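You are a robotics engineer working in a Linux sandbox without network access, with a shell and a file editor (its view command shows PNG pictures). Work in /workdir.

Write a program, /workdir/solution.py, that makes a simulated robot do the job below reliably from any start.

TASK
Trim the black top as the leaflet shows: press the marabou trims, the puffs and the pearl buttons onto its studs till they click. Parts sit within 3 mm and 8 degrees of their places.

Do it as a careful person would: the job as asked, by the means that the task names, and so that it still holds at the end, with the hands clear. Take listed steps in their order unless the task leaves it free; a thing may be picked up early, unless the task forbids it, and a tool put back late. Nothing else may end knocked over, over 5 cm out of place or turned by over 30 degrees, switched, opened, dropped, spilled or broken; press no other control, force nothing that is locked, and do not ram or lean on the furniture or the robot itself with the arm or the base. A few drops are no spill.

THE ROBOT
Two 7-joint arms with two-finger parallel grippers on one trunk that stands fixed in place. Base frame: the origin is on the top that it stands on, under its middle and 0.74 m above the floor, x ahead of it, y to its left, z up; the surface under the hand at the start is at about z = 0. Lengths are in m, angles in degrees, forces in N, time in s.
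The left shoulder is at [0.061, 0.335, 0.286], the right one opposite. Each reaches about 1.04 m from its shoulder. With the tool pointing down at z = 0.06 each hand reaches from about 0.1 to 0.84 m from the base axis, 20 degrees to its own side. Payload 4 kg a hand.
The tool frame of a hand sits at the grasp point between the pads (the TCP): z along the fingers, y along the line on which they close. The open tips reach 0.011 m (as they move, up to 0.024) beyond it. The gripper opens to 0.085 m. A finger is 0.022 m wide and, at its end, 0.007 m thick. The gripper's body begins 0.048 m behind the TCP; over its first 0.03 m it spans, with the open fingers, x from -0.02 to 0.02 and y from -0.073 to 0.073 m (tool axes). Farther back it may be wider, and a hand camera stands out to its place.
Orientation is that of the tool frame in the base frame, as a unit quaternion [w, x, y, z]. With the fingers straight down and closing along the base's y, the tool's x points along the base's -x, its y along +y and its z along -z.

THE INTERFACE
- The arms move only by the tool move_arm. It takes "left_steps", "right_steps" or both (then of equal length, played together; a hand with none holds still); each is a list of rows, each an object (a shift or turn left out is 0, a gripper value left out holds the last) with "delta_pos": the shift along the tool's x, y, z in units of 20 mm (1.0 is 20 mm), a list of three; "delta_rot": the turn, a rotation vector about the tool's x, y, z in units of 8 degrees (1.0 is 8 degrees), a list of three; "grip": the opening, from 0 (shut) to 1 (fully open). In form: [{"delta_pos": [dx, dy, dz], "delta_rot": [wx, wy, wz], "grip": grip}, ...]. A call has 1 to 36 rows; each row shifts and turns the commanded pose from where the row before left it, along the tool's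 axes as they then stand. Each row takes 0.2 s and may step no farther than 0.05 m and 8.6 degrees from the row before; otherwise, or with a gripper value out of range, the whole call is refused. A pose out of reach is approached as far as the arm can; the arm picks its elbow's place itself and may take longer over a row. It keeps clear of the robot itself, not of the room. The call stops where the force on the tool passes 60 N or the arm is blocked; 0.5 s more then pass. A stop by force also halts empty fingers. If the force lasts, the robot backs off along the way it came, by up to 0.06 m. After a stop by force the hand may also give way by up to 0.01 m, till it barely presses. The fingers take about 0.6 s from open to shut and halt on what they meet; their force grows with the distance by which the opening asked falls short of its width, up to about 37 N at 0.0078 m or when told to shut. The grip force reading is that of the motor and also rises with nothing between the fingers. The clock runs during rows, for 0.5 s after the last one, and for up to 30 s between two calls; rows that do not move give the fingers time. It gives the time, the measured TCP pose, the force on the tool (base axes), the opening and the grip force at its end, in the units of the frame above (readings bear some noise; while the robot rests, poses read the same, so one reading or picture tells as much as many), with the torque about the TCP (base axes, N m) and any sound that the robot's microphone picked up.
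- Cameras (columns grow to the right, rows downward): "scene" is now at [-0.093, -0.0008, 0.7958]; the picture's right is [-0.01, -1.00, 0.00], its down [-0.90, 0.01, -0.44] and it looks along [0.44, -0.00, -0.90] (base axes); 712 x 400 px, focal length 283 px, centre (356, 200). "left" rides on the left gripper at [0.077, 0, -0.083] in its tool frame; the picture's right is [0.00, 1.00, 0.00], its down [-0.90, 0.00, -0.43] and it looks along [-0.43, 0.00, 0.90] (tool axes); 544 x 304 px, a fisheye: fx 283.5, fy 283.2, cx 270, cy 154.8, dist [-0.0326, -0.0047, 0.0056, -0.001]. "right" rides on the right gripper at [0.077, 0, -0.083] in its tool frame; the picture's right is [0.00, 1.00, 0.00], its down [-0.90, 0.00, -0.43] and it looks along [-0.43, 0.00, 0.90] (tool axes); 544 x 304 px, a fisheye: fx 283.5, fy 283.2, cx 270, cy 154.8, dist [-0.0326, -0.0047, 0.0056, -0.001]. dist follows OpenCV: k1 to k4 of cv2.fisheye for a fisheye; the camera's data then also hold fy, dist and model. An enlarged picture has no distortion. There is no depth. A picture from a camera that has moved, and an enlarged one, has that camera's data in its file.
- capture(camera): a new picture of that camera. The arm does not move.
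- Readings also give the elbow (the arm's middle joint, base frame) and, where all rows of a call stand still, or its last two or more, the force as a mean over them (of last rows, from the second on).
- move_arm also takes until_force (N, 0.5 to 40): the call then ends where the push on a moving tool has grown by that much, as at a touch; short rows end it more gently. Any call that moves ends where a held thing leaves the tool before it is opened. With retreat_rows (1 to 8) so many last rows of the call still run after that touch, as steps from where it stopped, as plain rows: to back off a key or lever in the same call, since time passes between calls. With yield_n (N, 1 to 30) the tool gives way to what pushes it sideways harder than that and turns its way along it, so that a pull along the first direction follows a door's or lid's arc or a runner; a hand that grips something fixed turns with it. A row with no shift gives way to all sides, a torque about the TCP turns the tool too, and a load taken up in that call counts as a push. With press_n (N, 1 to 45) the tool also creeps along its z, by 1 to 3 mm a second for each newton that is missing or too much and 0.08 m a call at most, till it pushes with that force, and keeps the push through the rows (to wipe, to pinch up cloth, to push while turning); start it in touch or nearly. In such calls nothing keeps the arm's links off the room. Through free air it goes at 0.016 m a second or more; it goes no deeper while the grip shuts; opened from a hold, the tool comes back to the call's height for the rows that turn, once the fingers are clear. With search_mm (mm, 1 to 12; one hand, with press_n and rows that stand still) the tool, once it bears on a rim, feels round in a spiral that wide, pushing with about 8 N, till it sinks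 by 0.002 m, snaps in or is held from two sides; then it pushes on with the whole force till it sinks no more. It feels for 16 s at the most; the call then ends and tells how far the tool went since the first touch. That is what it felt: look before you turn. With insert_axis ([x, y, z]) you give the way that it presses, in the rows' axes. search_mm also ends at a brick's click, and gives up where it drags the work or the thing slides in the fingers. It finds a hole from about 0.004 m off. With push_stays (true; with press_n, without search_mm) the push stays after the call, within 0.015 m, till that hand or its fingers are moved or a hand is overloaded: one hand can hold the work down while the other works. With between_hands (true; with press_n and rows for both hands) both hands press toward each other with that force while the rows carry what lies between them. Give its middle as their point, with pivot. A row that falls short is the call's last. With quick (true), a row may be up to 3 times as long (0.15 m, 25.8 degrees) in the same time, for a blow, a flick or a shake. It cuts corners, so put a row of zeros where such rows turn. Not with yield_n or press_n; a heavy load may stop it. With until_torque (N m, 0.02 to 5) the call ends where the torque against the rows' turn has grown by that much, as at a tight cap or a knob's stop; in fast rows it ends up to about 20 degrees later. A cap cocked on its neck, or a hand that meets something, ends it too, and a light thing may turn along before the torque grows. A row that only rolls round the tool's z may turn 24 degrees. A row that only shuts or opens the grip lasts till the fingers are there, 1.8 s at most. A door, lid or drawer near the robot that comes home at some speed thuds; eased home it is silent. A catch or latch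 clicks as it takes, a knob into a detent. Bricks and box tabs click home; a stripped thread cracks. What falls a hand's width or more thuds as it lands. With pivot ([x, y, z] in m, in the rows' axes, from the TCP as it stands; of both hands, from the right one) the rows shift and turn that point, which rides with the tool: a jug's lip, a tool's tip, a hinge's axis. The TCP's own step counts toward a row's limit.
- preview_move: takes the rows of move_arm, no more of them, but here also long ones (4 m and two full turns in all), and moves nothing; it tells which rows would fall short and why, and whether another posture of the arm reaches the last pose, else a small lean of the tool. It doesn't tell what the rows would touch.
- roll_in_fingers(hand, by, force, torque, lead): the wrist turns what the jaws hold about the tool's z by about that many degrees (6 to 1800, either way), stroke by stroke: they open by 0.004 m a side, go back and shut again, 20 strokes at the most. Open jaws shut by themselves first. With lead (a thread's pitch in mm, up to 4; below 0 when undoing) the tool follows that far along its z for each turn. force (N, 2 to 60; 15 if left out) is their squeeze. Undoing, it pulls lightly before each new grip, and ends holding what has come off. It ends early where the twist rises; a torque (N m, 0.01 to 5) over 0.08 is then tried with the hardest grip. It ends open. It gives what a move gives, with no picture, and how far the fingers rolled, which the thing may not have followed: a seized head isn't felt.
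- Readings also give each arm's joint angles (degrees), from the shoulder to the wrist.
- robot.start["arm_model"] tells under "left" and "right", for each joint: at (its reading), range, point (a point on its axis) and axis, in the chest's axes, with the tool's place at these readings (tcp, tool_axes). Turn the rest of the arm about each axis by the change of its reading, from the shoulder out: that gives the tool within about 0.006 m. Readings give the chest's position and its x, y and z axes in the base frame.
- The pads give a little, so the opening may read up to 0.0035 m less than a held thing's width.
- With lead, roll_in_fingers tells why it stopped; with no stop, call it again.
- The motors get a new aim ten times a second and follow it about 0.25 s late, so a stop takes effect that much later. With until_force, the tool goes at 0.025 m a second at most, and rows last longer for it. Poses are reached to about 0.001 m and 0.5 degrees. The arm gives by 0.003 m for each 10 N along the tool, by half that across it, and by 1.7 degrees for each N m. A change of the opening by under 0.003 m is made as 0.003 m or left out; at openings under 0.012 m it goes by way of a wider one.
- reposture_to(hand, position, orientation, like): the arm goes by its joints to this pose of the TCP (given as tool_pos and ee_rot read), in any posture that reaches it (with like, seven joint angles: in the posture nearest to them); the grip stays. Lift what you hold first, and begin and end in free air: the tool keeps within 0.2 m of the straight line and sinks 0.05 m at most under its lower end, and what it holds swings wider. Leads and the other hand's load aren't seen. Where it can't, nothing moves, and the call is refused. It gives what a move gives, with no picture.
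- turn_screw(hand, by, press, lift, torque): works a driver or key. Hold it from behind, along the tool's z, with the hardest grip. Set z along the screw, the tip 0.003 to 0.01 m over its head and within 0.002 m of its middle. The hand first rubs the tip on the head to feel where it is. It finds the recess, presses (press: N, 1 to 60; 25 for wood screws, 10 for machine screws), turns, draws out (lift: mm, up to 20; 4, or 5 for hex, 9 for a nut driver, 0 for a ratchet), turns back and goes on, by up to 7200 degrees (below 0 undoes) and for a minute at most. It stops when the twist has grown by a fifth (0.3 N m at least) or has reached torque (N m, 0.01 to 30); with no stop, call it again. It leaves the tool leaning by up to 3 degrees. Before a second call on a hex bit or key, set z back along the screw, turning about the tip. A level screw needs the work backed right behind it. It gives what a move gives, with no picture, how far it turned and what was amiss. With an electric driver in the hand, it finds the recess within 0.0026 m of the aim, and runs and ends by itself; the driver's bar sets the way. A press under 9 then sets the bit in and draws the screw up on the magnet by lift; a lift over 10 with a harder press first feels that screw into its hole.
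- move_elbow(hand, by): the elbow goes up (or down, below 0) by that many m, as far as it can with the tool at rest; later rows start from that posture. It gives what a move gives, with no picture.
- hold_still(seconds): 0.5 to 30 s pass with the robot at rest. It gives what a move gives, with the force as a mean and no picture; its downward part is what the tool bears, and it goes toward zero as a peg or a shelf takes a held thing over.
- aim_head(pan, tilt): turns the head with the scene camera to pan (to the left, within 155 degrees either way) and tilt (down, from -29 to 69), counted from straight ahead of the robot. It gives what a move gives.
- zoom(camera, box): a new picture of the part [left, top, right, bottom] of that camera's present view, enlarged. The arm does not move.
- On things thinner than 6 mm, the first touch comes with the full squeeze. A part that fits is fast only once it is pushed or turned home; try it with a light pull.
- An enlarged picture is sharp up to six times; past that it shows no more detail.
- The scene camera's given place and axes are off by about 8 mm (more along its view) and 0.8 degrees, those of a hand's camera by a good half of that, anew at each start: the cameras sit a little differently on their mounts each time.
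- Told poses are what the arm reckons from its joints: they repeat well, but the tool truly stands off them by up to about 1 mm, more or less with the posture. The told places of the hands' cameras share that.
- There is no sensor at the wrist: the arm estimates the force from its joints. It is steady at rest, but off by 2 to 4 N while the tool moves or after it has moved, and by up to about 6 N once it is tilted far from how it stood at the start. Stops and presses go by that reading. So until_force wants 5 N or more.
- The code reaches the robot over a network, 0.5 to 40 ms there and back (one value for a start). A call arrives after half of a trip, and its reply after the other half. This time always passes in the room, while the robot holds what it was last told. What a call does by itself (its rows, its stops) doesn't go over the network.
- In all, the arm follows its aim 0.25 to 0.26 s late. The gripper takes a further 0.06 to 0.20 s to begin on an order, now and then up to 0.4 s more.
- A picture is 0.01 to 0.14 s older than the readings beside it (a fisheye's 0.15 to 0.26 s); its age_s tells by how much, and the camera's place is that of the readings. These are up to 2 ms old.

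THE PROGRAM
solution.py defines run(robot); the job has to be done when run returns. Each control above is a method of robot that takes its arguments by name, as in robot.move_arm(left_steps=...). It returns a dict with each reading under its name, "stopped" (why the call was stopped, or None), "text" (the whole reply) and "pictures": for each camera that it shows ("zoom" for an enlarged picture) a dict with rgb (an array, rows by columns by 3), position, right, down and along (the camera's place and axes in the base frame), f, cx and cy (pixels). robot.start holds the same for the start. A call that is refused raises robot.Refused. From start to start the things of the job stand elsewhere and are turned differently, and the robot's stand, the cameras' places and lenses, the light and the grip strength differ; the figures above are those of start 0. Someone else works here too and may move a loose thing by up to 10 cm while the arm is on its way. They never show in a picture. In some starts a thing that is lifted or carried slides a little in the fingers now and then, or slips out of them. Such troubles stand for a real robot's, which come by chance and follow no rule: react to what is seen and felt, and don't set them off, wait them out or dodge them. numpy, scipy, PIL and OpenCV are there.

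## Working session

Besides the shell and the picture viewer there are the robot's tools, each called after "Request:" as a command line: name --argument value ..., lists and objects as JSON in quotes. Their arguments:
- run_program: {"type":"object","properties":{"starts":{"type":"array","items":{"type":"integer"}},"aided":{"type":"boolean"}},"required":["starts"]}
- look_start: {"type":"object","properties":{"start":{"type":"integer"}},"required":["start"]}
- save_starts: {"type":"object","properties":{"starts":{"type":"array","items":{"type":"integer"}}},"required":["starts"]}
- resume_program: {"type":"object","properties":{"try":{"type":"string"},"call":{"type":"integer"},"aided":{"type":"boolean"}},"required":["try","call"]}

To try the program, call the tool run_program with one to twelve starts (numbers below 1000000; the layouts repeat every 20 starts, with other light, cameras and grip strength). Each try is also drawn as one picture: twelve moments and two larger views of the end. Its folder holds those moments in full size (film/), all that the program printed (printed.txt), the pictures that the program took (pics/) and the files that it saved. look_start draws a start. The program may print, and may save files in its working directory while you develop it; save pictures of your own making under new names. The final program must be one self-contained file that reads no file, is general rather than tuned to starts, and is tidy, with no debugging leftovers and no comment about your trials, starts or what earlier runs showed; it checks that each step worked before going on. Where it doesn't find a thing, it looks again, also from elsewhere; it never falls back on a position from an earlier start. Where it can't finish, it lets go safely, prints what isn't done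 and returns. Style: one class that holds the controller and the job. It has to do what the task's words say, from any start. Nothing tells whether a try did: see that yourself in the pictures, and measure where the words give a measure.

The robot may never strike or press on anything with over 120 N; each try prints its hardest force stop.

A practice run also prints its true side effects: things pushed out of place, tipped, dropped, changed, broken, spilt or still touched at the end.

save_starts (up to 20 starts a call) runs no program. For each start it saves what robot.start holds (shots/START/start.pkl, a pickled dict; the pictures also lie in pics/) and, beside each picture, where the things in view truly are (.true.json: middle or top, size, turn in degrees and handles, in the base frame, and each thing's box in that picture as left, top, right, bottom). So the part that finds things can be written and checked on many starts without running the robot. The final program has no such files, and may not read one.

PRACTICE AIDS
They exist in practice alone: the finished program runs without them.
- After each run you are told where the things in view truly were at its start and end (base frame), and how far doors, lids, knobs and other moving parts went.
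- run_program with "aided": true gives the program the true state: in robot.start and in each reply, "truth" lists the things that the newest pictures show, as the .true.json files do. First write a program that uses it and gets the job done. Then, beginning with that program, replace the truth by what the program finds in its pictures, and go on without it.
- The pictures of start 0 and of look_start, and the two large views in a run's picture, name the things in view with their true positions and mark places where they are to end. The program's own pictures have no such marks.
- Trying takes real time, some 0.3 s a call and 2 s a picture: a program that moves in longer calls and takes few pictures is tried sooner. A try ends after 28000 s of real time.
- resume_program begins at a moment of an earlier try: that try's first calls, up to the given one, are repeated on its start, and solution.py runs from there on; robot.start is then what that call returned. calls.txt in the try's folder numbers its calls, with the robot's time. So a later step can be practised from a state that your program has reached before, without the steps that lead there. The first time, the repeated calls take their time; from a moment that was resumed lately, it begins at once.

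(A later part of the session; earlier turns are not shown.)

```bash
cd /workdir; cat src/7_stray.py src/5_plan.py
```

```text
    # ------------------------------------------------------------------ parts that have slipped

    def ground_height(self, points):
        """The height of what lies under these points: table, board, cups or parts."""
        local = self.to_board(points * [1, 1, 0])
        bulge = 1 - np.sum(((np.column_stack([local[:, 0], np.abs(local[:, 1])]) - CUP_MIDDLE[:2]) / CUP_HALF[:2]) ** 2, axis=1)
        heights = [(self.off_board(points) < 0) * (BOARD_Z + CUP_HALF[2] * np.sqrt(np.maximum(bulge, 0)))]
        for part in self.parts + self.placed:
            shape = KINDS[part.kind]
            over = self.part_clearance(points * [1, 1, 0] + UP * (part.pos[2] + shape.waist), part) < -0.003
            heights.append(over * (part.pos[2] + shape.outline[-1][1] - 0.002))
        return np.max(heights, axis=0)

    def rest_level(self, part):
        """The height of a part's foot where it has come down on uneven ground."""
        steps = np.linspace(0.001, KINDS[part.kind].half + 0.004, 12)
        ahead, behind = (self.ground_height(part.pos + side * steps[:, None] * turn("z", part.yaw)[:, 0]) for side in (1, -1))
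        return ((ahead[:, None] * steps + behind * steps[:, None]) / (steps[:, None] + steps)).max()

    def novelty(self, view, before, kind):
        """How surely each pixel shows a part of this kind that is new since an earlier picture, and not a known one."""
        self.read_colours(view)
        now, then = (np.log(cv2.GaussianBlur(shot.rgb.astype(np.float32), (0, 0), 1.5) + 6) for shot in (view, before))
        change = now - then
        change -= np.median(change[~view.hidden], axis=0)
        known = self.silhouette(view, [self.outline(part) for part in self.parts])
        known = ndimage.binary_dilation(known, iterations=3)
        return np.clip(np.abs(change).max(axis=2) / 0.2, 0, 1) * (view.masks[kind] & ~view.hidden & ~known)

    def find_stray(self, kind):
        """A part that has come to lie on the board or against something, as the head's pictures show it; or None."""
        grid = self.from_board(lattice(np.arange(TABLE_FRONT, 0.4, 0.0015), np.arange(TABLE_RIGHT, 0.65, 0.0015))[..., :2], 0.025)
        evidence = shade = np.zeros(grid.shape[:2], np.float32)
        for view, before in zip(self.overview, self.before):
            seen = self.sample(view, self.novelty(view, before, kind).astype(np.float32), grid)
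            bright = self.sample(view, cv2.GaussianBlur(self.brightness(view), (0, 0), 1.0), grid)
            evidence, shade = np.where(np.isnan(seen), evidence, seen), np.where(np.isnan(seen), shade, bright)
        score, part = self.match_shape(kind, grid, [(evidence, -1, -0.002, 1)])
        self.score = score
        if score < 0.35:
            return None
        if kind == "black trim":
            # On the black cloth its shadow is all that is new; the trim itself shows by its dark edge.
            near = ndimage.find_objects(np.int8(np.linalg.norm(grid - part.pos, axis=2) < 0.085))[0]
            level = np.median(shade[self.part_clearance(grid + UP * TRIM.waist, part) < 0])
            shade = np.clip(shade[near] - level, -0.4, 0.25)
            part = self.match_shape(kind, grid[near], [
                (evidence[near], -1, -0.002, 1), (shade, -0.007, -0.003, 3), (shade, -0.0005, 0.002, -3)])[1]
        shape, pixel, part.tilt = KINDS[kind], self.project(self.scene_view, part.pos), None
        for _ in range(3):
            level = self.rest_level(part)
            part.pos = self.on_level(self.scene_view, pixel, level + shape.waist + 0.001) * [1, 1, 0] + UP * level
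        return part

    def rescue(self, part):
        """Takes a stray part, as low down as there is room for the fingers, to where it can be looked at."""
        floor = self.ground_height(part.pos[None])[0] if KINDS[part.kind].half else part.pos[2]
        levels = np.arange(max(min(floor, BOARD_Z), part.pos[2] - 0.008), part.pos[2] + 0.0075, 0.0035)
        plan = self.fetch_plan([replace(part, pos=np.r_[part.pos[:2], level]) for level in levels], self.handy)
        if not plan:
            raise RuntimeError(f"the stray {part.kind} can't be reached")
        self.carry_out(plan)

    # ------------------------------------------------------------------ parts that have toppled

    def lane(self, part):
        """A hand, its posture above a trim, and the side toward which there is room to roll the trim; or None."""
        for hand, side, camera in itertools.product(self.nearer_hands(part.pos), (90, 270), (0, 180)):
            way, rot = turn("z", part.yaw + side)[:, 0], pointing_down(part.yaw + side + camera)
            if min(self.leeway(replace(part, pos=part.pos + way * step), part) for step in np.arange(1, 6) * 0.015) < 0.005:
                continue
            poses = [(part.pos + way * ahead + UP * height, rot) for ahead, height in (
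                (0, 0.12), (-0.008, 0.08), (-0.008, 0.033), (0.035, 0.033), (0.08, 0.033), (0.08, 0.08), (0.06, 0.12))]
            q = self.posture(hand, *poses[0]) if self.fingers_fit(poses[2], 0.0, part) else None
            if q is not None and self.trace(hand, q, poses, 0.0, KEEP) is not None:
                return hand, q, side
        return None

    def touch_top(self, hand, spot, rot):
        """Brings the shut finger tips down on a trim over a spot of the table; returns the height of its top."""
        self.move(hand, spot + UP * (TIP + 0.03), rot)
        if not self.feel(hand, spot + UP * (TIP + 0.009), rot):
            self.withdraw(hand)
            raise RuntimeError("the trim isn't felt where it was seen")
        return self.pose(hand)[0][2] - TIP

    def roll_up(self, part, hand, q, side):
        """Rolls a trim under the finger tips, like a pencil, till its height shows that it stands on its sockets.

        On its back it is lower than upright, and on its side higher. From its back it is tipped by its far edge.
        """
        self.park(self.other(hand))
        self.set_gap(hand, 0)
        self.swing(hand, q)
        camera = heading(self.pose(hand)[1][:, 0]) - part.yaw
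        for _ in range(7):
            part = self.sight(hand, part, 0.03)
            way, rot = turn("z", part.yaw + side)[:, 0], pointing_down(part.yaw + camera)
            excess = self.touch_top(hand, part.pos - 0.008 * way, rot) - TRIM.outline[-1][1]
            if -0.002 < excess < 0.0013:
                part.tilt = 0
                return self.withdraw(hand)
            if excess < 0:
                self.move(hand, self.pose(hand)[0] + UP * 0.012, rot)
                self.touch_top(hand, part.pos + 0.013 * way, rot)
            start = self.pose(hand)[0] - UP * 0.0015
            stroke = 0.014 * way - 0.0045 * UP if excess < 0 else 0.035 * way - 0.001 * UP
            self.play(hand, self.rows(hand, self.line((start, rot), (start + stroke, rot), 0.002)))
            part.pos = part.pos + 0.6 * stroke * [1, 1, 0]
            self.move(hand, self.pose(hand)[0] + UP * 0.02, rot)
            self.move(hand, part.pos + UP * 0.12, rot)
        raise RuntimeError(f"the {part.kind} won't roll upright")

    def viewpoints(self, part):
        """A hand, and its postures that look at a part aslant from all round; None if there is no room for them."""
        for hand in self.nearer_hands(part.pos):
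            postures = []
            for side in (0, 120, 240):
                for pitch, swivel in itertools.product((-22, -10), (0, 15, -15, 30, -30)):
                    rot = pointing_down(side + swivel, pitch)
                    q = self.posture(hand, part.pos + UP * 0.01 - rot @ [-0.01, 0, 0.1], rot)
                    if q is not None and self.clearance(hand, q, FULL_GAP, self.resting[self.other(hand)]) > KEEP:
                        postures.append(q)
                        break
                else:
                    break
            else:
                return hand, sorted(postures, key=lambda q: q[6])
        return None

    def cap_mismatch(self, view, part):
        """How badly a round part, lying so, explains the pixels of its colour, among which its cap is missing."""
        shape = KINDS[part.kind]
        height = shape.outline[-1][1]
        facing = turn("z", part.yaw) @ turn("y", part.tilt)
        middle = part.pos + UP * (shape.radius if part.tilt == 90 else height / 2)
        ring = np.array([turn("z", angle)[:, 0] for angle in range(0, 360, 20)])
        body, cap = (np.vstack([ring * radius + UP * (z - height / 2) for radius, z in rings]) @ facing.T + middle
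                     for rings in (shape.body, shape.cap))
        drawn = self.silhouette(view, [body])
        if (cap.mean(axis=0) - middle) @ (view.position - middle) > 0:
            drawn &= ~self.silhouette(view, [cap])
        top, left = np.argwhere(drawn).min(axis=0) - 4
        bottom, right = np.argwhere(drawn).max(axis=0) + 5
        reach = int(0.02 * view.f)
        seen = np.pad(view.masks[part.kind], reach)[top:bottom + 2 * reach, left:right + 2 * reach]
        misses = cv2.matchTemplate(np.float32(seen), np.float32(drawn[top:bottom, left:right]), cv2.TM_SQDIFF)
        return misses.min() / view.f ** 2

    def inspect(self, part, hand, postures):
        """Looks at a round part from all round, to learn where and which way up it lies."""
        self.park(self.other(hand))
        self.set_gap(hand, FULL_GAP)
        views, sightings = [], []
        for q in postures:
            self.swing(hand, q)
            views.append(self.look(hand, CLOSE))
            self.note_parts(views[-1])
            sightings += [other for other in self.loose(part.kind) if other not in sightings + [part]
                          and np.linalg.norm(other.pos - part.pos) < 0.035][:1]
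        if len(sightings) < 2 or np.ptp([other.pos for other in sightings], axis=0).max() > 0.012:
            raise RuntimeError(f"the {part.kind} isn't seen where it lay")
        part = Part(part.kind, np.mean([other.pos for other in sightings], axis=0))
        lies = [replace(part, yaw=yaw, tilt=tilt) for yaw, tilt in [(0, 0), (0, 180)] + [(yaw, 90) for yaw in range(0, 360, 10)]]
        part = min(lies, key=lambda lie: sum(self.cap_mismatch(view, lie) for view in views))
        self.parts = [other for other in self.parts if other not in sightings] + [part]
        self.note(f"the {part.kind} lies {'toppled' if part.tilt else 'upright'}")

    def turning(self, part, pose, swing):
        """The tool's poses that lift a toppled round part a little and swing it toward upright."""
        middle = part.pos + UP * (KINDS[part.kind].radius - 0.002)
        rotvecs = np.linspace(0, -swing, 14)[:, None] * turn("z", part.yaw)[:, 1]
        return [(middle + UP * 0.012 + swung @ (pose[0] - middle), swung @ pose[1])
                for swung in Rotation.from_rotvec(rotvecs, degrees=True).as_matrix()]

    def turn_plan(self, part):
        """A plan to grip a toppled round part with a leaning hand that ends leaning the other way, or None."""
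        for (lean, counter), hand, sign in itertools.product(KINDS[part.kind].leans, self.nearer_hands(part.pos), (1, -1)):
            grasp = self.make_grasp(part.kind, sign * lean, 0, 0, 0.014)
            for pick in sorted(self.stances(hand, grasp, part, grasp.gap, KEEP), key=lambda stance: stance.cost):
                for yaw in (pick.yaw, pick.yaw + 180) if part.tilt == 180 else (part.yaw,):
                    start = self.tool_at(grasp, np.r_[part.pos, pick.yaw])
                    poses = self.turning(replace(part, yaw=yaw), start, lean + counter)
                    pos, rot = poses[-1]
                    if (-rot[2, 2] > np.cos(np.radians(counter + 2))
                            and self.fingers_fit((pos - UP * 0.002, rot), grasp.gap, part)
                            and self.trace(hand, pick.q, poses + [drawn_back(pos, rot, HOVER)], grasp.gap, KEEP) is not None):
                        return SimpleNamespace(hand=hand, grasp=grasp, part=part, pick=pick, yaw=yaw, swing=lean + counter)
        return None

    def turn_over(self, plan):
        """Grips a toppled round part, swings it toward upright and sets it down again."""
        hand, grasp = plan.hand, plan.grasp
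        part = Part(grasp.kind, self.pick(plan)[:3], plan.yaw, tilt=None)
        self.carry(hand, grasp, self.turning(part, self.pose(hand), plan.swing))
        self.set_down(hand, grasp, 0.02)
        self.parts.append(part)

    def handy(self, part):
        """Whether a part could be stood up where it lies, even if it lay a little askew."""
        askew = [replace(part, yaw=part.yaw + swivel) for swivel in (-6, 6)]
        if KINDS[part.kind].half:
            return all(map(self.lane, askew))
        return self.viewpoints(part) and (not part.tilt or all(map(self.turn_plan, askew)))

    def stand_up(self, part):
        """One step toward having a part upright: rolls, inspects or turns it, or makes room for that."""
        if KINDS[part.kind].half:
            lane = self.lane(part)
            if lane:
                return self.roll_up(part, *lane)
        elif part.tilt is None:
            viewpoints = self.viewpoints(part)
            if viewpoints:
                return self.inspect(part, *viewpoints)
        else:
            plan = self.turn_plan(part)
            if plan:
                return self.turn_over(plan)
        plan = self.fetch_plan([part], self.handy)
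        if not plan:
            raise RuntimeError(f"there is no room to stand the {part.kind} up")
        return self.carry_out(plan)

    # ------------------------------------------------------------------ planning

    def make_grasp(self, kind, pitch, roll, along, play):
        """A tool pose in a part's frame, with the camera toward its x and the finger tips just above its foot."""
        shape = KINDS[kind]
        rot = pointing_down(0, pitch, roll)
        gap = 2 * shape.radius + play
        spare = 0.0 if roll else max(shape.spare - abs(pitch) / 12000, 0.002)
        height = spare - (corners(UP * TIP, [0.011, gap / 2 + 0.007, 0]) @ rot[2]).min()
        pad = rot @ [-0.005 * np.clip(pitch / 25, -1, 1), 0, TIP - 0.004]
        across = (shape.waist - height - pad[2]) * rot[2, 1] / rot[1, 1] - pad[1]
        pos = np.array([along - pad[0], across, height])
        load = (self.outline(Part(kind, np.zeros(3)))[::3] - pos) @ rot
        return SimpleNamespace(kind=kind, pos=pos, rot=rot, gap=gap, roll=roll, load=load)

    def grasps(self, kind, leans, rolls=None):
        """Groups of grasps with these pitches, the most upright first; with `rolls` they may be off centre, too."""
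        trim = KINDS[kind].half > 0
        offsets = (0,) if rolls is None else (0, 0.025, -0.025, 0.042, -0.042) if trim else (0, 0.005, -0.005)
        for lean, roll in sorted(itertools.product(leans, rolls if rolls and trim else (0,)),
                                 key=lambda pair: pair[0] + 3 * pair[1]):
            for play in (0.016, 0.008)[roll > 0:] if lean + roll <= 55 else ():
                yield [self.make_grasp(kind, pitch, side, along, play)
                       for along, pitch, side in itertools.product(offsets, {lean, -lean}, {roll, -roll})]

    @staticmethod
    def tool_at(grasp, stop):
        """The tool's pose that holds a part at a stop (x, y, z, heading)."""
        facing = turn("z", stop[3])
        return stop[:3] + facing @ grasp.pos, facing @ grasp.rot

    def tamping_poses(self, grasp, stop):
        """The poses in which the shut finger tips rest on a part at a stop, over each of its sockets."""
        shape, facing = KINDS[grasp.kind], turn("z", stop[3])
        tip = grasp.rot @ [np.clip(-grasp.rot[2, 0] / 5, -0.0095, 0.0095), 0, TIP]
        return [(stop[:3] + facing @ ([0.95 * along, 0, shape.outline[-1][1]] - tip), facing @ grasp.rot)
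                for along in shape.sockets]

    def part_clearance(self, points, part):
        """Distance of each point from a part."""
        shape = KINDS[part.kind]
        reach = turn("z", part.yaw)[:, 0] * shape.half
        middle = part.pos + UP * shape.waist
        return to_segment(points, middle - reach, middle + reach) - shape.radius

    def obstacle_gaps(self, points, target):
        """Distance of each point from the board and the parts but the target."""
        local = self.to_board(points)
        folded = np.column_stack([local[:, 0], np.abs(local[:, 1]), local[:, 2]])
        board = np.column_stack([np.abs(local[:, :2] - BOARD_MIDDLE) - BOARD_HALF, local[:, 2] - BOARD_Z + 0.002])
        gaps = [beyond(board), beyond(np.abs(folded - BRACKET_MIDDLE) - BRACKET_HALF),
                (np.linalg.norm((folded - CUP_MIDDLE) / CUP_HALF, axis=1) - 1) * 0.03 + 0.006]
        gaps += [self.part_clearance(points, part) for part in self.parts + self.placed if part is not target]
        return np.minimum.reduce(gaps)

    def fingers_fit(self, pose, gap, target):
        """Whether the hand in this pose keeps off the table, the board and the parts but the target."""
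        balls = self.hand_balls(*pose, gap)
        return (np.minimum(self.obstacle_gaps(balls[:, :3], target), balls[:, 2] + 0.004) - balls[:, 3]).min() > 0.0015

    def leeway(self, part, target):
        """How much bare table there is all round a part, if the target weren't there."""
        shape = KINDS[part.kind]
        spine = part.pos + UP * shape.waist + np.linspace(-1, 1, 7)[:, None] * turn("z", part.yaw)[:, 0] * shape.half
        gaps = np.minimum(self.obstacle_gaps(spine, target), self.room_clearance(spine))
        return (gaps.min() - shape.radius) * self.on_table(spine, 0.05).all()

    def stances(self, hand, grasp, part, gap, keep):
        """The ways in which a hand can be at a part or a place with this grasp: headings and postures."""
        found = []
        for yaw in part.yaw + np.arange(0, 360, 180 if KINDS[part.kind].half or part.tilt == 90 else 15):
            stop = np.r_[part.pos, yaw]
            pos, rot = self.tool_at(grasp, stop)
            failed = any(hand == miss[0] and np.linalg.norm(pos - miss[1]) < 0.006 and np.trace(rot.T @ miss[2]) > 2.98
                         for miss in self.misses)
            q = self.posture(hand, pos, rot) if not failed and self.fingers_fit((pos, rot), gap, part) else None
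            if q is None:
                continue
            room = self.clearance(hand, q, gap, self.resting[self.other(hand)])
            above = [(pos + UP * 0.04, rot)] + (self.tamping_poses(grasp, stop) if part in self.places else [])
            back = [drawn_back(pos, rot, share * HOVER) for share in (0.5, 1)]
            hover = self.trace(hand, q, back, gap, keep) if room >= keep else None
            if hover is not None and self.trace(hand, q, above, gap, keep) is not None:
                wound = -np.degrees(q[0] + q[6])
                found.append(SimpleNamespace(yaw=wound + wrap(yaw - wound), q=q, hover=hover,
                                             cost=abs(q[6]) / 3 + 20 * max(0.05 - room, 0)))
        return found

    def way(self, grasp, stops):
        """The tool's poses along straight legs between stops, without the first."""
        poses = []
        for a, b in zip(stops, stops[1:]):
            count = int(np.ceil(max(np.linalg.norm((b - a)[:3]) / 0.02, abs((b - a)[3]) / 6)))
            poses += [self.tool_at(grasp, stop) for stop in np.linspace(a, b, count + 1)[1:]]
        return poses

    def route(self, hand, q, grasp, start, end, keep):
        """The stops by which a held part gets from one stop up and over to above another, or None."""
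        height = max(KINDS[grasp.kind].carry, start[2] + 0.035)
        first, last = np.r_[start[:2], height], np.r_[end[:2], height]
        ring = first + 0.05 * np.array([turn("z", angle)[:, 0] for angle in range(0, 360, 20)])
        clear = ring[self.room_clearance(ring).argmax()] if self.room_clearance(first[None])[0] < 0.09 else first
        detours = [self.from_board(spot, height) for spot in itertools.product(
            (-0.2, -0.08, 0.05), (-0.42, -0.28, -0.14, 0, 0.14, 0.28, 0.42))]
        detours.sort(key=lambda spot: np.linalg.norm(spot - first) + np.linalg.norm(spot - last))
        for middle, out, shares in itertools.product(
                [(first + last) / 2] + detours[:8], [clear, first][:1 + (clear is not first)], ((0.5, 0.5), (0, 1))):
            stops = [start] + [np.r_[spot, start[3] + share * (end[3] - start[3])]
                               for spot, share in zip((first, out, middle, middle, last), (0, 0, *shares, 1))]
            if self.trace(hand, q, self.way(grasp, stops), 2 * KINDS[grasp.kind].radius, keep, grasp.load) is not None:
                return stops
        return None

    def transfer(self, hand, grasp, part, targets, keep):
        """A plan to take a part to one of these targets with this hand and grasp, or None."""
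        picks = self.stances(hand, grasp, part, grasp.gap, keep)
        for target in targets if picks else ():
            puts = self.stances(hand, grasp, target, 2 * KINDS[part.kind].radius + RELEASE, keep)
            pairs = sorted(itertools.product(picks, puts),
                           key=lambda pair: pair[0].cost + pair[1].cost + abs(pair[0].yaw - pair[1].yaw) / 120)
            for pick, put in pairs[:2]:
                if self.route(hand, pick.q, grasp, np.r_[part.pos, pick.yaw], np.r_[target.pos, put.yaw], keep):
                    return SimpleNamespace(hand=hand, grasp=grasp, part=part, target=target, pick=pick, put=put, keep=keep)
        return None

    def best_transfer(self, parts, targets, keep, leans, rolls=None):
        """The most upright transfer of one of these parts, by the nearer hand if it can."""
        for grasps in self.grasps(parts[0].kind, leans, rolls):
            for rank, grasp, part in itertools.product((0, 1), grasps, parts):
                plan = self.transfer(self.nearer_hands(part.pos)[rank], grasp, part, targets, keep)
                if plan:
                    return plan
        return None

    def free_spots(self, part):
        """Ways to lay a part on bare table well in reach: the near and roomy ones first."""
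        spots = self.from_board(list(itertools.product(np.arange(-0.28, 0.19, 0.04), np.arange(-0.52, 0.53, 0.04))))
        reach = np.min([np.linalg.norm((spots - arm.shoulder)[:, :2], axis=1) for arm in self.arms.values()], axis=0)
        spots = spots[(self.room_clearance(spots) > 0.09) & self.on_table(spots, 0.09) & (reach > 0.27) & (reach < 0.65)]
        options = []
        for spot, unseen in zip(spots, self.out_of_sight(spots)):
            for swivel in (0, 45, -45, 90) if KINDS[part.kind].half or part.tilt else (0,):
                target = replace(part, pos=spot, yaw=part.yaw + swivel)
                room = self.leeway(target, part)
                if room > 0.02:
                    options.append((np.linalg.norm(spot - part.pos) + 0.3 * unseen + 8 * max(0.045 - room, 0), target))
        return [target for _, target in sorted(options, key=lambda option: option[0])]

    def fetch_plan(self, parts, useful):
        """A plan to put one of these parts on a free spot where it is `useful`, or None."""
        options = []
        for part in parts:
            targets = self.free_spots(part)
            others, self.parts = self.parts, [other for other in self.parts if other is not part]
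            options.append((part, list(itertools.islice(filter(useful, targets), 24))[::3]))
            self.parts = others
        for (keep, rolls), (part, targets) in itertools.product(
                ((KEEP, (0, 14, 20)), (0.008, (0, 14, 20, 26)), (0.005, (26, 32))), options):
            plan = self.best_transfer([part], targets, keep, (0, 10, 17, 25, 35, 45), rolls) if targets else None
            if plan:
                return plan
        return None

    def make_plan(self, parts, place):
        """The most upright way to bring one of these parts to a place, by way of a free spot if need be."""
        gap = 2 * KINDS[place.kind].radius + RELEASE
        for keep in (KEEP, 0.008):
            leans = [lean for lean in (0, 10, 17, 25) if any(
                self.stances(hand, grasp, place, gap, keep)
                for hand in HANDS for grasp in next(self.grasps(place.kind, [lean])))]
            leans = leans[:2 if place.kind == "button" else 3]
            plan = leans and (self.best_transfer(parts, [place], keep, leans) or self.fetch_plan(
                parts, lambda part: self.best_transfer([part], [place], keep, leans)))
            if plan:
                return plan
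        raise RuntimeError(f"no {place.kind} can be reached")
```

```bash
cd /workdir; cat src/3_see.py src/4_parts.py
```

```text
    # ------------------------------------------------------------------ cameras

    def make_view(self, camera, picture):
        """A pinhole picture, with what is needed to measure in it."""
        return SimpleNamespace(
            camera=camera, rgb=picture["rgb"], position=np.array(picture["position"]), f=picture["f"],
            axes=np.column_stack([picture["right"], picture["down"], picture["along"]]),
            centre=np.array([picture["cx"], picture["cy"]]) - 0.5,
            tools={hand: (*self.pose(hand), self.gap(hand)) for hand in HANDS},
            joints={hand: self.joints(hand) for hand in HANDS})

    def look(self, camera, window=None):
        """A new picture; `window` is (left, top, right, bottom) in focal lengths from the centre."""
        if camera in HANDS:
            self.call("hold_still", seconds=0.5)  # a hand's picture lags behind the readings
        if window is None:
            return self.make_view(camera, self.robot.capture(camera=camera)["pictures"][camera])
        lens = self.robot.start["pictures"][camera]
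        height, width = lens["rgb"].shape[:2]
        box = np.clip(np.multiply(window, lens["f"]) + [lens["cx"], lens["cy"]] * 2, 0, [width, height] * 2)
        reply = self.robot.zoom(camera=camera, box=[int(edge) for edge in box])
        return self.make_view(camera, reply["pictures"]["zoom"])

    def scene_look(self, points):
        """An enlarged picture from the head that holds these points."""
        view = self.scene_view
        spread = (self.project(view, points) - view.centre) / view.f
        return self.look("scene", np.r_[spread.min(axis=0), spread.max(axis=0)])

    def camera_pose(self, view, mount=None):
        """The told pose of a camera, corrected for how it sits on its mount."""
        mount = self.mount[view.camera] if mount is None else mount
        return view.position + view.axes @ mount[:3], view.axes @ cv2.Rodrigues(mount[3:])[0]

    def project(self, view, points):
        position, axes = self.camera_pose(view)
        local = (points - position) @ axes
        return view.centre + view.f * local[..., :2] / np.maximum(local[..., 2:], 1e-3)

    def on_level(self, view, pixels, z, mount=None):
        """Where the rays through these pixels meet the level z."""
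        position, axes = self.camera_pose(view, mount)
        flat = (pixels - view.centre) / view.f
        rays = flat @ axes[:, :2].T + axes[:, 2]
        return position + rays * (z - position[2]) / np.minimum(rays[..., 2:], -1e-3)

    def sample(self, view, image, points):
        """The image's values at these points of the room; NaN outside it."""
        pixels = self.project(view, points).astype(np.float32)
        return cv2.remap(image, pixels, None, cv2.INTER_LINEAR, borderValue=(np.nan,) * 4)

    @staticmethod
    def brightness(view):
        return np.log(view.rgb.astype(np.float32).mean(axis=2) + 8)

    # ------------------------------------------------------------------ the board

    def from_board(self, points, z=0.0, board=None):
        """Points (x, y) of the board's frame in the base frame, at height z."""
        x, y, yaw = self.board if board is None else board
        return np.asarray(points) @ turn("z", yaw)[:, :2].T + [x, y, z]

    def to_board(self, points):
        return (points - [*self.board[:2], 0.0]) @ turn("z", self.board[2])

    def spot_top(self, view):
        """The rough pose of the black top: a dark oblong with a light border."""
        cell = 0.005
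        xs, ys = np.arange(-0.1, 0.85, cell), np.arange(-0.75, 0.75, cell)
        grid = lattice(xs, ys, STUD_Z)
        bright = self.sample(view, self.brightness(view), grid)
        bright = np.nan_to_num(bright, nan=float(np.nanmedian(bright)))
        span = np.arange(-48, 49) * cell
        best = (0.0, None)
        for yaw in range(-30, 31, 3):
            local = lattice(span, span)[..., :2] @ turn("z", yaw)[:2, :2]
            outside = np.max(np.abs(local - TOP_MIDDLE) - TOP_HALF, axis=-1)
            inner, border = outside < -0.005, (outside > 0.005) & (outside < 0.03)
            kernel = (border / border.sum() - inner / inner.sum()).astype(np.float32)
            contrast = cv2.filter2D(bright, -1, kernel)
            i, j = np.unravel_index(contrast.argmax(), contrast.shape)
            best = max(best, (contrast[i, j], (xs[i], ys[j], yaw)), key=lambda entry: entry[0])
        return np.array(best[1]) if best[0] > 0.5 else None

    def find_studs(self, view):
        """The pixels of the bright discs on the dark cloth."""
        cell = 0.0005
        xs, ys = np.arange(-0.17, 0.19, cell), np.arange(-0.22, 0.22, cell)
        grid = self.from_board(lattice(xs, ys)[..., :2], STUD_Z)
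        bright = self.sample(view, cv2.GaussianBlur(self.brightness(view), (0, 0), 0.7), grid)
        unseen = np.isnan(bright)
        bright[unseen] = 0
        raised = bright - cv2.morphologyEx(bright, cv2.MORPH_OPEN, np.ones((37, 37), np.uint8))
        labels, _ = ndimage.label(raised > 0.4)
        found = []
        for index, box in enumerate(ndimage.find_objects(labels), 1):
            blob = labels[box] == index
            if not 18 < min(blob.shape) <= max(blob.shape) < 44 or ndimage.binary_dilation(unseen[box]).any():
                continue
            blob &= raised[box] > 0.55 * np.median(raised[box][blob])
            hull = cv2.convexHull(np.argwhere(blob).astype(np.float32))
            moments = cv2.moments(hull)
            radius = np.sqrt(moments["m00"] / np.pi)
            if abs(radius * cell / STUD_RADIUS - 1) > 0.25 or cv2.minEnclosingCircle(hull)[1] > 1.16 * radius:
                continue
            middle = np.array([moments["m10"], moments["m01"]]) / moments["m00"] + [box[0].start, box[1].start]
            found.append(self.from_board(middle * cell + [xs[0], ys[0]], STUD_Z))
        return self.project(view, np.array(found).reshape(-1, 3))

    def match_studs(self, view, reach):
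        """The pixels of the studs in view, and which studs they are; the board may be `reach` off."""
        pixels = self.find_studs(view)
        seen = self.on_level(view, pixels, STUD_Z)[:, :2]
        best = (0.0, np.zeros(len(seen), bool), np.zeros(len(seen), int))
        for twist in (0.0, -1.5, 1.5, -3.0, 3.0) if reach > 0.01 else (0.0,):
            offsets = seen[:, None] - self.from_board(STUDS, board=self.board + [0, 0, twist])[:, :2]
            for shift in offsets[np.linalg.norm(offsets, axis=2) < reach]:
                misses = np.linalg.norm(offsets - shift, axis=2)
                votes = np.maximum(1 - (misses.min(axis=1) / min(reach, 0.008)) ** 2, 0)
                if votes.sum() > best[0]:
                    best = (votes.sum(), votes > 0, misses.argmin(axis=1))
        return pixels[best[1]], best[2][best[1]]

    def fit_studs(self, sightings, free_mount=True, free_board=True):
        """Fits the board's pose and the camera's mount to studs; returns them and the scatter."""
        spread = np.r_[[0.008] * 3, [0.015] * 3] if free_mount else np.full(6, 1e-6)
        spread = np.r_[spread, [0.1, 0.1, 20.0] if free_board else [1e-6] * 3]
        guess = np.r_[self.mount[sightings[0][0].camera], self.board]

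        def misses(change):
            x = guess + change * spread
            return np.concatenate([
                (self.on_level(view, pixels, STUD_Z, x[:6]) - self.from_board(STUDS[which], STUD_Z, x[6:]))[:, :2]
                for view, pixels, which in sightings]).ravel()

        change = least_squares(lambda c: np.r_[misses(c) / 0.0008, c], np.zeros(9), loss="soft_l1").x
        fitted = guess + change * spread
        return fitted[:6], fitted[6:], np.sqrt(np.mean(misses(change) ** 2))

    def find_board(self):
        """Finds the board from the head, turning the head if it isn't in view."""
        view = self.make_view("scene", self.robot.start["pictures"]["scene"])
        for aim in (None, (0, 60), (25, 55), (-25, 55), (0, 45)):
            if aim:
                self.call("aim_head", pan=aim[0], tilt=aim[1])
                view = self.look("scene")
            self.scene_view, self.board = view, self.spot_top(view)
            if self.board is None:
                continue
            close = self.scene_look(self.from_board(STUDS * 1.4, STUD_Z))
            pixels, which = self.match_studs(close, 0.03)
            if len(which) >= 9:
                self.board = self.fit_studs([(close, pixels, which)], free_mount=False)[1]
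                return
        raise RuntimeError("the top's studs can't be found")

    def calibrate(self, hand):
        """Looks at the studs from several sides, to learn the board's pose and the camera's mount."""
        sightings = []
        for swivel in (-115, 0, 115, 60, -60):
            pos = self.from_board((0.0, -0.06 * np.sin(np.radians(swivel))), 0.19)
            q = self.posture(hand, pos, pointing_down(heading(pos - self.arms[hand].shoulder) + swivel))
            if q is None or not self.attempt(self.swing, hand, q):
                continue
            view = self.look(hand, WIDE)
            pixels, which = self.match_studs(view, 0.04)
            if len(which) >= 6:
                sightings.append((view, pixels, which))
            if len(sightings) >= 3:
                mount, board, scatter = self.fit_studs(sightings)
                self.note(f"{hand} camera fitted to the studs within {scatter * 1000:.2f} mm")
                if scatter < 0.0015:
                    self.mount[hand], self.board = mount, board
                    return sightings
        raise RuntimeError(f"the {hand} camera can't be fitted to the studs")

    def rest_posture(self, hand):
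        """A posture well out to the hand's own side, as far as the wall allows."""
        side = 1 if hand == "left" else -1
        for bearing in range(55, -20, -5):
            pos = self.arms[hand].shoulder + turn("z", side * bearing) @ [0.33, 0, -0.05]
            q = self.posture(hand, pos, pointing_down(side * bearing))
            balls = np.vstack([self.arm_balls(hand, q)[1], self.hand_balls(*self.forward(hand, q)[:2], FULL_GAP)])
            if (self.room_clearance(balls[:, :3]) - balls[:, 3]).min() > 0.06:
                break
        return q

    def park(self, *hands):
        """Takes these arms to their rest, unless they are there."""
        for hand in hands:
            rest = self.rest_posture(hand)
            self.resting[hand] = self.robot_balls(hand, rest)
            if np.abs(self.joints(hand) - rest).max() > 0.03:
                self.swing(hand, rest)

    # ------------------------------------------------------------------ the room

    def guess_room(self):
        """Until they are measured, the leaflet and the walls are taken to be close round the board."""
        leaflet = self.from_board((BOARD_MIDDLE[0] + BOARD_HALF[0] + LEAFLET_FOOT[0] + 0.01, 0.0))
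        self.room = SimpleNamespace(leaflet=np.r_[leaflet[:2], self.board[2]],
                                    back=leaflet[0] + LEAFLET_FOOT[0], left=leaflet[1] + 0.6)

    def measure_leaflet(self, view):
        """Fits the light face of the leaflet to the picture by its top and side edges."""
        slope = LEAFLET_RIDGE - LEAFLET_FOOT * [-1, 1, 1]
        sides = [(LEAFLET_RIDGE * [1, side, 1] - share * slope, [0, side, 0])
                 for side in (-1, 1) for share in np.linspace(0.05, 0.9, 14)]
        ridge = [(LEAFLET_RIDGE * [1, share, 1], slope / np.linalg.norm(slope)) for share in np.linspace(-1, 1, 20)]
        edge, outward = (np.array(column, float) for column in zip(*sides, *ridge))
        bright = cv2.GaussianBlur(self.brightness(view), (0, 0), 1.0)
        x, y, yaw = self.room.leaflet
        shifts = np.array(list(itertools.product(np.arange(-0.03, 0.04, 0.002), np.arange(-0.06, 0.06, 0.002), [0])))
        best = (0.0, self.room.leaflet)
        for twist in yaw + np.arange(-6, 7):
            inner, outer = (self.sample(view, bright, (edge + step * outward) @ turn("z", twist).T
                                        + [x, y, 0] + shifts[:, None]) for step in (-0.002, 0.002))
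            score = np.clip(np.nan_to_num(inner - outer), -0.05, 0.2).mean(axis=1)
            if score.max() > best[0]:
                best = (score.max(), np.r_[shifts[score.argmax(), :2] + [x, y], twist])
        self.room.leaflet = best[1]

    def measure_walls(self, views):
        """The walls stand where the table's colour ends, behind the leaflet and to the left."""
        x, y, _ = self.room.leaflet
        across = np.arange(0.26, 0.55, 0.005)
        scans = {"back": (x + np.arange(0.03, 0.2, 0.002), np.r_[y - across, y + across], (0, 1, 2)),
                 "left": (y + np.arange(0.45, 0.8, 0.002), np.arange(x - 0.4, x + 0.05, 0.005), (1, 0, 2))}
        for wall, (out, along, order) in scans.items():
            grid = lattice(out, along)[..., order]
            tints = []
            for view in views:
                tint = self.tints(view)[1]
                tint[self.robot_mask(view)] = np.nan
                tints.append(self.sample(view, tint, grid))
            tint = np.hstack(tints)
            rise = tint[6:] - tint[:-6]
            rise = np.clip(np.nan_to_num(rise), -0.15, 0.15).sum(axis=1) / np.maximum(np.isfinite(rise).sum(axis=1), 20)
            if rise.max() > 0.03:
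                top = np.maximum(rise - 0.7 * rise.max(), 0) * (np.abs(np.arange(len(rise)) - rise.argmax()) < 8)
                setattr(self.room, wall, np.average(out[3:-3], weights=top))

    def measure_room(self):
        """With both arms at rest: fits the head's camera to the studs, then finds leaflet and walls."""
        self.call("aim_head", pan=float(heading(self.board[:2] - self.scene_view.position[:2]) / 2), tilt=62)
        self.scene_view = self.look("scene")
        view = self.scene_look(np.vstack([self.from_board(STUDS * 1.4, STUD_Z),
                                          self.from_board([(0.38, 0.25), (0.38, -0.25)], 0.28)]))
        pixels, which = self.match_studs(view, 0.04)
        if len(which) >= 9:
            self.mount["scene"] = self.fit_studs([(view, pixels, which)], free_board=False)[0]
        self.measure_leaflet(view)
        self.measure_walls(self.table_views())

    def table_views(self):
        """Enlarged pictures from the head of the table's two halves, and of the board."""
        areas = [[(x, side * y) for x in (-0.32, 0.42) for y in (-0.03, 0.68)] for side in (1, -1)]
        return [self.scene_look(self.from_board(area)) for area in areas + [corners(BOARD_MIDDLE, BOARD_HALF + 0.04)]]

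    # ------------------------------------------------------------------ the parts

    @staticmethod
    def tints(view):
        """Redness and blueness of each pixel, and its brightness."""
        blur = 1.2 if view.camera in HANDS else 0.9
        red, green, blue = np.log(cv2.GaussianBlur(view.rgb.astype(np.float32), (0, 0), blur) + 6).transpose(2, 0, 1)
        return red - green, blue - green, cv2.GaussianBlur(view.rgb.astype(np.float32).mean(axis=2), (0, 0), 0.6)
< truncated lines 269-273 >
... 0.012, -0.016)],
                  [(0.008, half + 0.004, half + 0.016, 0.016), (0.015, half + 0.002, half + 0.032, -0.012)],
                  [(0.02, half + 0.002, half + 0.042, -0.014), (0.021, 0.012, 0.078, -0.05)],
                  [(0.022, 0.0, 0.078, -0.047), (0.04, 0.0, 0.06, -0.075)]]
        return [np.array([(sign * x, side * y, z) for x, near, far, z in shape for y in (near, far) for sign in (-1, 1)])
                @ rot.T + pos for shape in shapes for side in (-1, 1)]

    def silhouette(self, view, blocks):
        """The pixels that these convex blocks cover."""
        mask = np.zeros(view.rgb.shape[:2], np.uint8)
        position, axes = self.camera_pose(view)
        for block in blocks:
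            depth = (block - position) @ axes[:, 2] - 0.02
            ahead, behind = block[depth > 0], block[depth <= 0]
            if len(ahead):
                share = depth[depth > 0][:, None] / (depth[depth > 0][:, None] - depth[depth <= 0])
                cuts = ahead[:, None] + share[..., None] * (behind - ahead[:, None])
                pixels = self.project(view, np.vstack([ahead, cuts.reshape(-1, 3)]))
                cv2.fillConvexPoly(mask, cv2.convexHull(np.clip(pixels, -2e4, 2e4).round().astype(np.int32)), 1)
        return mask > 0

    def robot_mask(self, view):
        """The pixels in which the robot or the leaflet may be seen."""
        x, y, yaw = self.room.leaflet
        wedge = np.vstack([corners(0, LEAFLET_FOOT + 0.004), LEAFLET_RIDGE * [1, 1.02, 1.02],
                           LEAFLET_RIDGE * [1, -1.02, 1.02]])
        blocks = [wedge @ turn("z", yaw).T + [x, y, 0]]
        ring = np.array([(np.cos(a), np.sin(a), 0) for a in np.radians(np.arange(0, 360, 30))])
        posts = [(arm.shoulder * [1, 1, 0], arm.shoulder, 0.053) for arm in self.arms.values()]
        posts += MAST[:2 + (view.camera != "scene")]
        blocks += [np.vstack([a + ring * radius, b + ring * radius]) for a, b, radius in posts]
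        balls = []
        for hand, (pos, rot, gap) in view.tools.items():
            balls += self.arm_balls(hand, view.joints[hand])
            if hand == view.camera:
                blocks += self.finger_blocks(pos, rot, gap)
            else:
                balls.append(self.hand_balls(pos, rot, gap) + [0, 0, 0, 0.01])
        for ball in np.vstack(balls):
            ray = ball[:3] - view.position
            facing = Rotation.align_vectors([ray / np.linalg.norm(ray)], [UP])[0].as_matrix()
            blocks.append(ball[:3] + ring @ facing.T * ball[3] * 1.1)
        return self.silhouette(view, blocks)

    def board_blocks(self):
        """The board and its two brackets."""
        boxes = [corners(np.r_[BOARD_MIDDLE, BOARD_Z / 2], np.r_[BOARD_HALF + 0.004, BOARD_Z / 2])]
        boxes += [corners(BRACKET_MIDDLE * [1, side, 1], BRACKET_HALF + 0.002) for side in (-1, 1)]
        return [self.from_board(box[:, :2]) + box * UP for box in boxes]

    def on_table(self, points, margin=0.0):
        """Whether these points lie over the table."""
        local = self.to_board(points)
        return ((points[..., 0] < self.room.back - margin) & (points[..., 1] < self.room.left - margin)
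                & (local[..., 0] > TABLE_FRONT + margin) & (local[..., 1] > TABLE_RIGHT + margin))

    def read_colours(self, view):
        """Adds to a view each kind's pixels, told against the table's colour, and the pixels that hide the table."""
        if hasattr(view, "masks"):
            return
        red, blue, bright = self.tints(view)
        spots = self.on_level(view, np.indices(bright.shape)[::-1].transpose(1, 2, 0), 0.0)
        view.hidden = self.robot_mask(view) | ~self.on_table(spots, 0.003)
        view.board = self.silhouette(view, self.board_blocks())
        bare = ~view.hidden & ~view.board & self.on_table(spots, 0.02)
        if bare.mean() > 0.05 or view.camera not in self.table_tint:
            bare &= bright > 0.6 * np.percentile(bright[bare], 80)
            self.table_tint[view.camera] = [np.median(channel[bare]) for channel in (red, blue, bright)]
        table_red, table_blue, table_bright = self.table_tint[view.camera]
        ground = cv2.medianBlur(bright.astype(np.uint8), 41)
        pearl = (bright > 1.12 * ground) & (view.camera == "scene")
        red, blue, bright = red - table_red, blue - table_blue, bright / table_bright
        gold = (blue - red < (-0.12 if view.camera == "scene" else -0.2)) & (blue < -0.08) & (bright > 0.1)
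        view.masks = {"button": gold | (pearl & ndimage.binary_dilation(gold, iterations=10)),
                      "white trim": (blue - red > 0.06) & (red < 0.06) & (bright > 0.42),
                      "black trim": (bright < (0.33 if view.camera == "scene" else 0.25)) & (red < 0.12) & (blue > -0.1),
                      "puff": (red > 0.2) & (blue > 0.1)}

    @staticmethod
    def outline(part):
        """Points on a part's convex shape."""
        shape = KINDS[part.kind]
        angles = np.radians(np.arange(7.5, 360, 15))
        points = np.array([(radius * np.cos(a) + np.sign(np.cos(a)) * shape.half, radius * np.sin(a), z)
                           for radius, z in shape.outline for a in angles])
        return points @ turn("z", part.yaw).T + part.pos

    def fit_part(self, view, kind, blob, hidden):
        """The part on the table whose outline matches a blob, or None."""
        pixels = np.argwhere(blob)[:, ::-1]
        hull = cv2.convexHull(pixels.astype(np.float32))[:, 0]
        flat = self.on_level(view, hull, KINDS[kind].waist)
        middle, (length, width), angle = cv2.minAreaRect(flat[:, :2].astype(np.float32))
        guess = np.r_[middle, np.radians(angle + 90 * (width > length))]
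        angles = np.radians(np.arange(0, 360, 10))
        ways = np.column_stack([np.cos(angles), np.sin(angles)])
        outermost = hull[(hull @ ways.T).argmax(axis=0)]
        free = ~ndimage.binary_dilation(hidden, iterations=3, border_value=1)[tuple(outermost[:, ::-1].astype(int).T)]
        if free.mean() < 0.4:
            return None
        ways, extent = ways[free], (outermost * ways).sum(axis=1)[free] + 0.5
        shape = self.outline(Part(kind, np.zeros(3)))
        pixel = np.linalg.norm(flat.mean(axis=0) - view.position) / view.f

        def misses(x):
            points = shape @ cv2.Rodrigues(UP * x[2])[0].T + [x[0], x[1], 0.0]
            reach = (self.project(view, points) @ ways.T).max(axis=0)
            return np.r_[(reach - extent) * pixel, 2e-3 * (x[2] - guess[2])]

        fit = least_squares(misses, guess, loss="soft_l1", f_scale=0.001, x_scale=[1, 1, 20])
        misfit = np.sqrt(np.mean(fit.fun ** 2))
        allowed = pixel + (0.003 if kind in self.dropped else 0.0012)
        if misfit > allowed or len(pixels) < {"button": 0.0, "puff": 0.55}.get(kind, 0.7) * cv2.contourArea(hull):
            return None
        return Part(kind, np.r_[fit.x[:2], 0.0], np.degrees(fit.x[2]) if KINDS[kind].half else 0.0, free.mean())

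    @staticmethod
    def match_shape(kind, grid, layers):
        """The best score of a part's shape on maps over a grid, and the part that has it.

        A layer is a map, a band of distances outward from the part's edge, and the weight of the map's mean there.
        """
        shape, step = KINDS[kind], grid[1, 0] - grid[0, 0]
        count = int((shape.half + shape.radius + 0.006) / np.linalg.norm(step))
        span = np.arange(-count, count + 1) * np.linalg.norm(step)
        matches = []
        for yaw in range(0, 180, 3) if shape.half else (0,):
            reach = turn("z", yaw)[:, 0] * shape.half
            outward = to_segment(lattice(span, span), -reach, reach) - shape.radius
            score = 0.0
            for image, near, far, weight in layers:
                band = (outward > near) & (outward < far)
                score = score + cv2.filter2D(np.float32(image), -1, np.float32(band * weight / band.sum()))
            matches.append((score.max(), Part(kind, grid.reshape(-1, 3)[score.argmax()].copy(), heading(step) + yaw)))
        return max(matches, key=lambda match: match[0])

    def split_blob(self, view, kind, blob, middle):
        """The parts that make up a blob, if it is one of several that touch."""
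        span = np.arange(-0.13, 0.13, 0.0012)
        grid = middle + lattice(span, span)
        left = np.nan_to_num(self.sample(view, np.float32(blob), grid))
        area, parts = left.sum(), []
        while len(parts) < 3 and left.sum() > 0.25 * area:
            score, part = self.match_shape(kind, grid, [(left, -1, -0.001, 1), (left, 0.002, 0.006, -0.5)])
            if score < 0.65:
                break
            parts.append(replace(part, pos=part.pos * [1, 1, 0], whole=0.75))
            left[self.part_clearance(grid, parts[-1]) < 0.002] = 0
        return parts if len(parts) > 1 and left.sum() < 0.25 * area else []

    def find_parts(self, view):
        """The parts in a picture that lie on the table."""
        self.read_colours(view)
        hidden = view.hidden | view.board
        found = []
        for kind, mask in view.masks.items():
            shape = KINDS[kind]
            tidy, span = (cv2.MORPH_CLOSE, 5) if kind == "button" else (cv2.MORPH_OPEN, 3)
            mask = cv2.morphologyEx((mask & ~hidden).astype(np.uint8), tidy, np.ones((span, span), np.uint8))
            labels, _ = ndimage.label(mask, np.ones((3, 3)))
            for index, box in enumerate(ndimage.find_objects(labels), 1):
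                middle = self.on_level(view, np.array([(side.start + side.stop) / 2 for side in box[::-1]]), shape.waist)
                size = np.hypot(*labels[box].shape) * np.linalg.norm(middle - view.position) / view.f
                if 0.4 < size / (2 * shape.radius + 2 * shape.half) < 3.5:
                    part = self.fit_part(view, kind, labels == index, hidden)
                    found += [part] if part else self.split_blob(view, kind, labels == index, middle)
        return found

    def shows(self, view, points):
        """Whether a picture shows these points near the table."""
        self.read_colours(view)
        covered = (view.hidden | view.board).astype(np.float32)
        ahead = (points - view.position) @ view.axes[:, 2] > 0.02
        return ahead & (self.sample(view, covered, points[None])[0] < 0.5) if len(points) else ahead

    def out_of_sight(self, points):
        return ~np.any([self.shows(view, points) for view in self.overview], axis=0)

    def is_gone(self, view, part):
        """Whether a picture shows the spot where a part lay, and little of its colour there."""
        outline = self.outline(part)
        return (self.shows(view, outline).mean() > 0.75
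                and view.masks[part.kind][self.silhouette(view, [outline]) & ~view.hidden].mean() < KINDS[part.kind].cover)

    def note_parts(self, view):
        """Brings the list of loose parts up to date with a picture."""
        standing = [part for part in self.parts if part.tilt == 0]
        self.parts = [part for part in self.parts if not self.is_gone(view, part)]
        for part in self.find_parts(view):
            if part.kind in self.dropped and not any(
                    other.kind == part.kind and np.linalg.norm(other.pos - part.pos) < 0.008 for other in standing):
                part.tilt = None
            twins = [other for other in self.loose(part.kind) if self.part_clearance(part.pos, other) < 0.004]
            if part.whole > 0.7 or not twins:
                self.parts = [other for other in self.parts if other not in twins] + [part]

    def loose(self, kind):
        return [part for part in self.parts if part.kind == kind]

    def survey(self):
        """Looks over the table from the head, with both arms out of the way."""
        self.park(*HANDS)
        self.overview = self.table_views()
        for view in self.overview:
            self.note_parts(view)

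    def peer_at(self, spot):
        """A picture of a spot of the table from a hand's camera, or None if none gets a sight of it."""
        for pitch, hand in itertools.product((10, 30, -15), self.nearer_hands(spot)):
            options = []
            for yaw in range(0, 360, 30):
                rot = pointing_down(yaw, pitch)
                eye = spot - rot @ [-0.06, 0, 0.31]
                q = self.posture(hand, eye - rot @ HAND_CAMERA, rot)
                if q is not None and self.room_clearance(np.linspace(spot, eye, 8)[1:]).min() > 0.01:
                    room = self.clearance(hand, q, self.gap(hand), self.resting[self.other(hand)])
                    options += [(abs(q[0]) + abs(q[6]), yaw, q)] if room > 0.03 and abs(q[0]) < 2.0 else []
            if options:
                self.park(self.other(hand))
                if self.attempt(self.swing, hand, min(options)[2]):
                    return self.look(hand, WIDE)
        return None

    def search(self, kind):
        """Looks for a part with the hands, wherever the head can't see."""
        cells = self.from_board(list(itertools.product(np.arange(-0.39, 0.37, 0.03), np.arange(-0.57, 0.63, 0.03))))
        cells = cells[self.on_table(cells, 0.01) & (self.room_clearance(cells) > 0.012) & self.out_of_sight(cells)
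                      & (self.off_board(cells) > 0.015)]
        while len(cells) and not self.loose(kind):
            near = np.linalg.norm(cells[:, None] - cells, axis=2) < 0.08
            choice = (near.sum(axis=1) / (np.linalg.norm(cells[:, :2] - self.board[:2], axis=1) + 0.05) ** 3).argmax()
            view = self.peer_at(cells[choice])
            done = np.linalg.norm(cells - cells[choice], axis=1) < 0.04
            if view:
                self.note_parts(view)
                done |= self.shows(view, cells)
            cells = cells[~done]

    def off_board(self, points):
        """How far these points lie outside the board, seen from above."""
        return beyond(np.abs(self.to_board(points)[..., :2] - BOARD_MIDDLE) - BOARD_HALF)

    def held_ends(self, view, part):
        """How far each end of a part lies from where it should, along its heading; NaN where it isn't seen."""
        facing = turn("z", part.yaw)
        middle = part.pos + UP * KINDS[part.kind].waist
        along = (self.on_level(view, self.project(view, self.outline(part)), middle[2]) - middle) @ facing[:, 0]
        image = np.log(view.rgb.astype(np.float32) + 6) @ np.float32(CONTRAST[part.kind])
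        outward = np.arange(-0.007, 0.0071, 0.0002)
        ends = []
        for end in (along.max(), along.min()):
            grid = lattice(end + np.sign(end) * outward, np.linspace(-0.003, 0.003, 25))
            profile = self.sample(view, image, grid @ facing.T + middle).mean(axis=1)
            fall = np.nan_to_num(-10 * ndimage.gaussian_filter1d(profile, 4, order=1, mode="nearest"))
            ends.append(np.sign(end) * outward[fall.argmax()] if fall.max() > 1.2 else np.nan)
        return np.array(ends)
```

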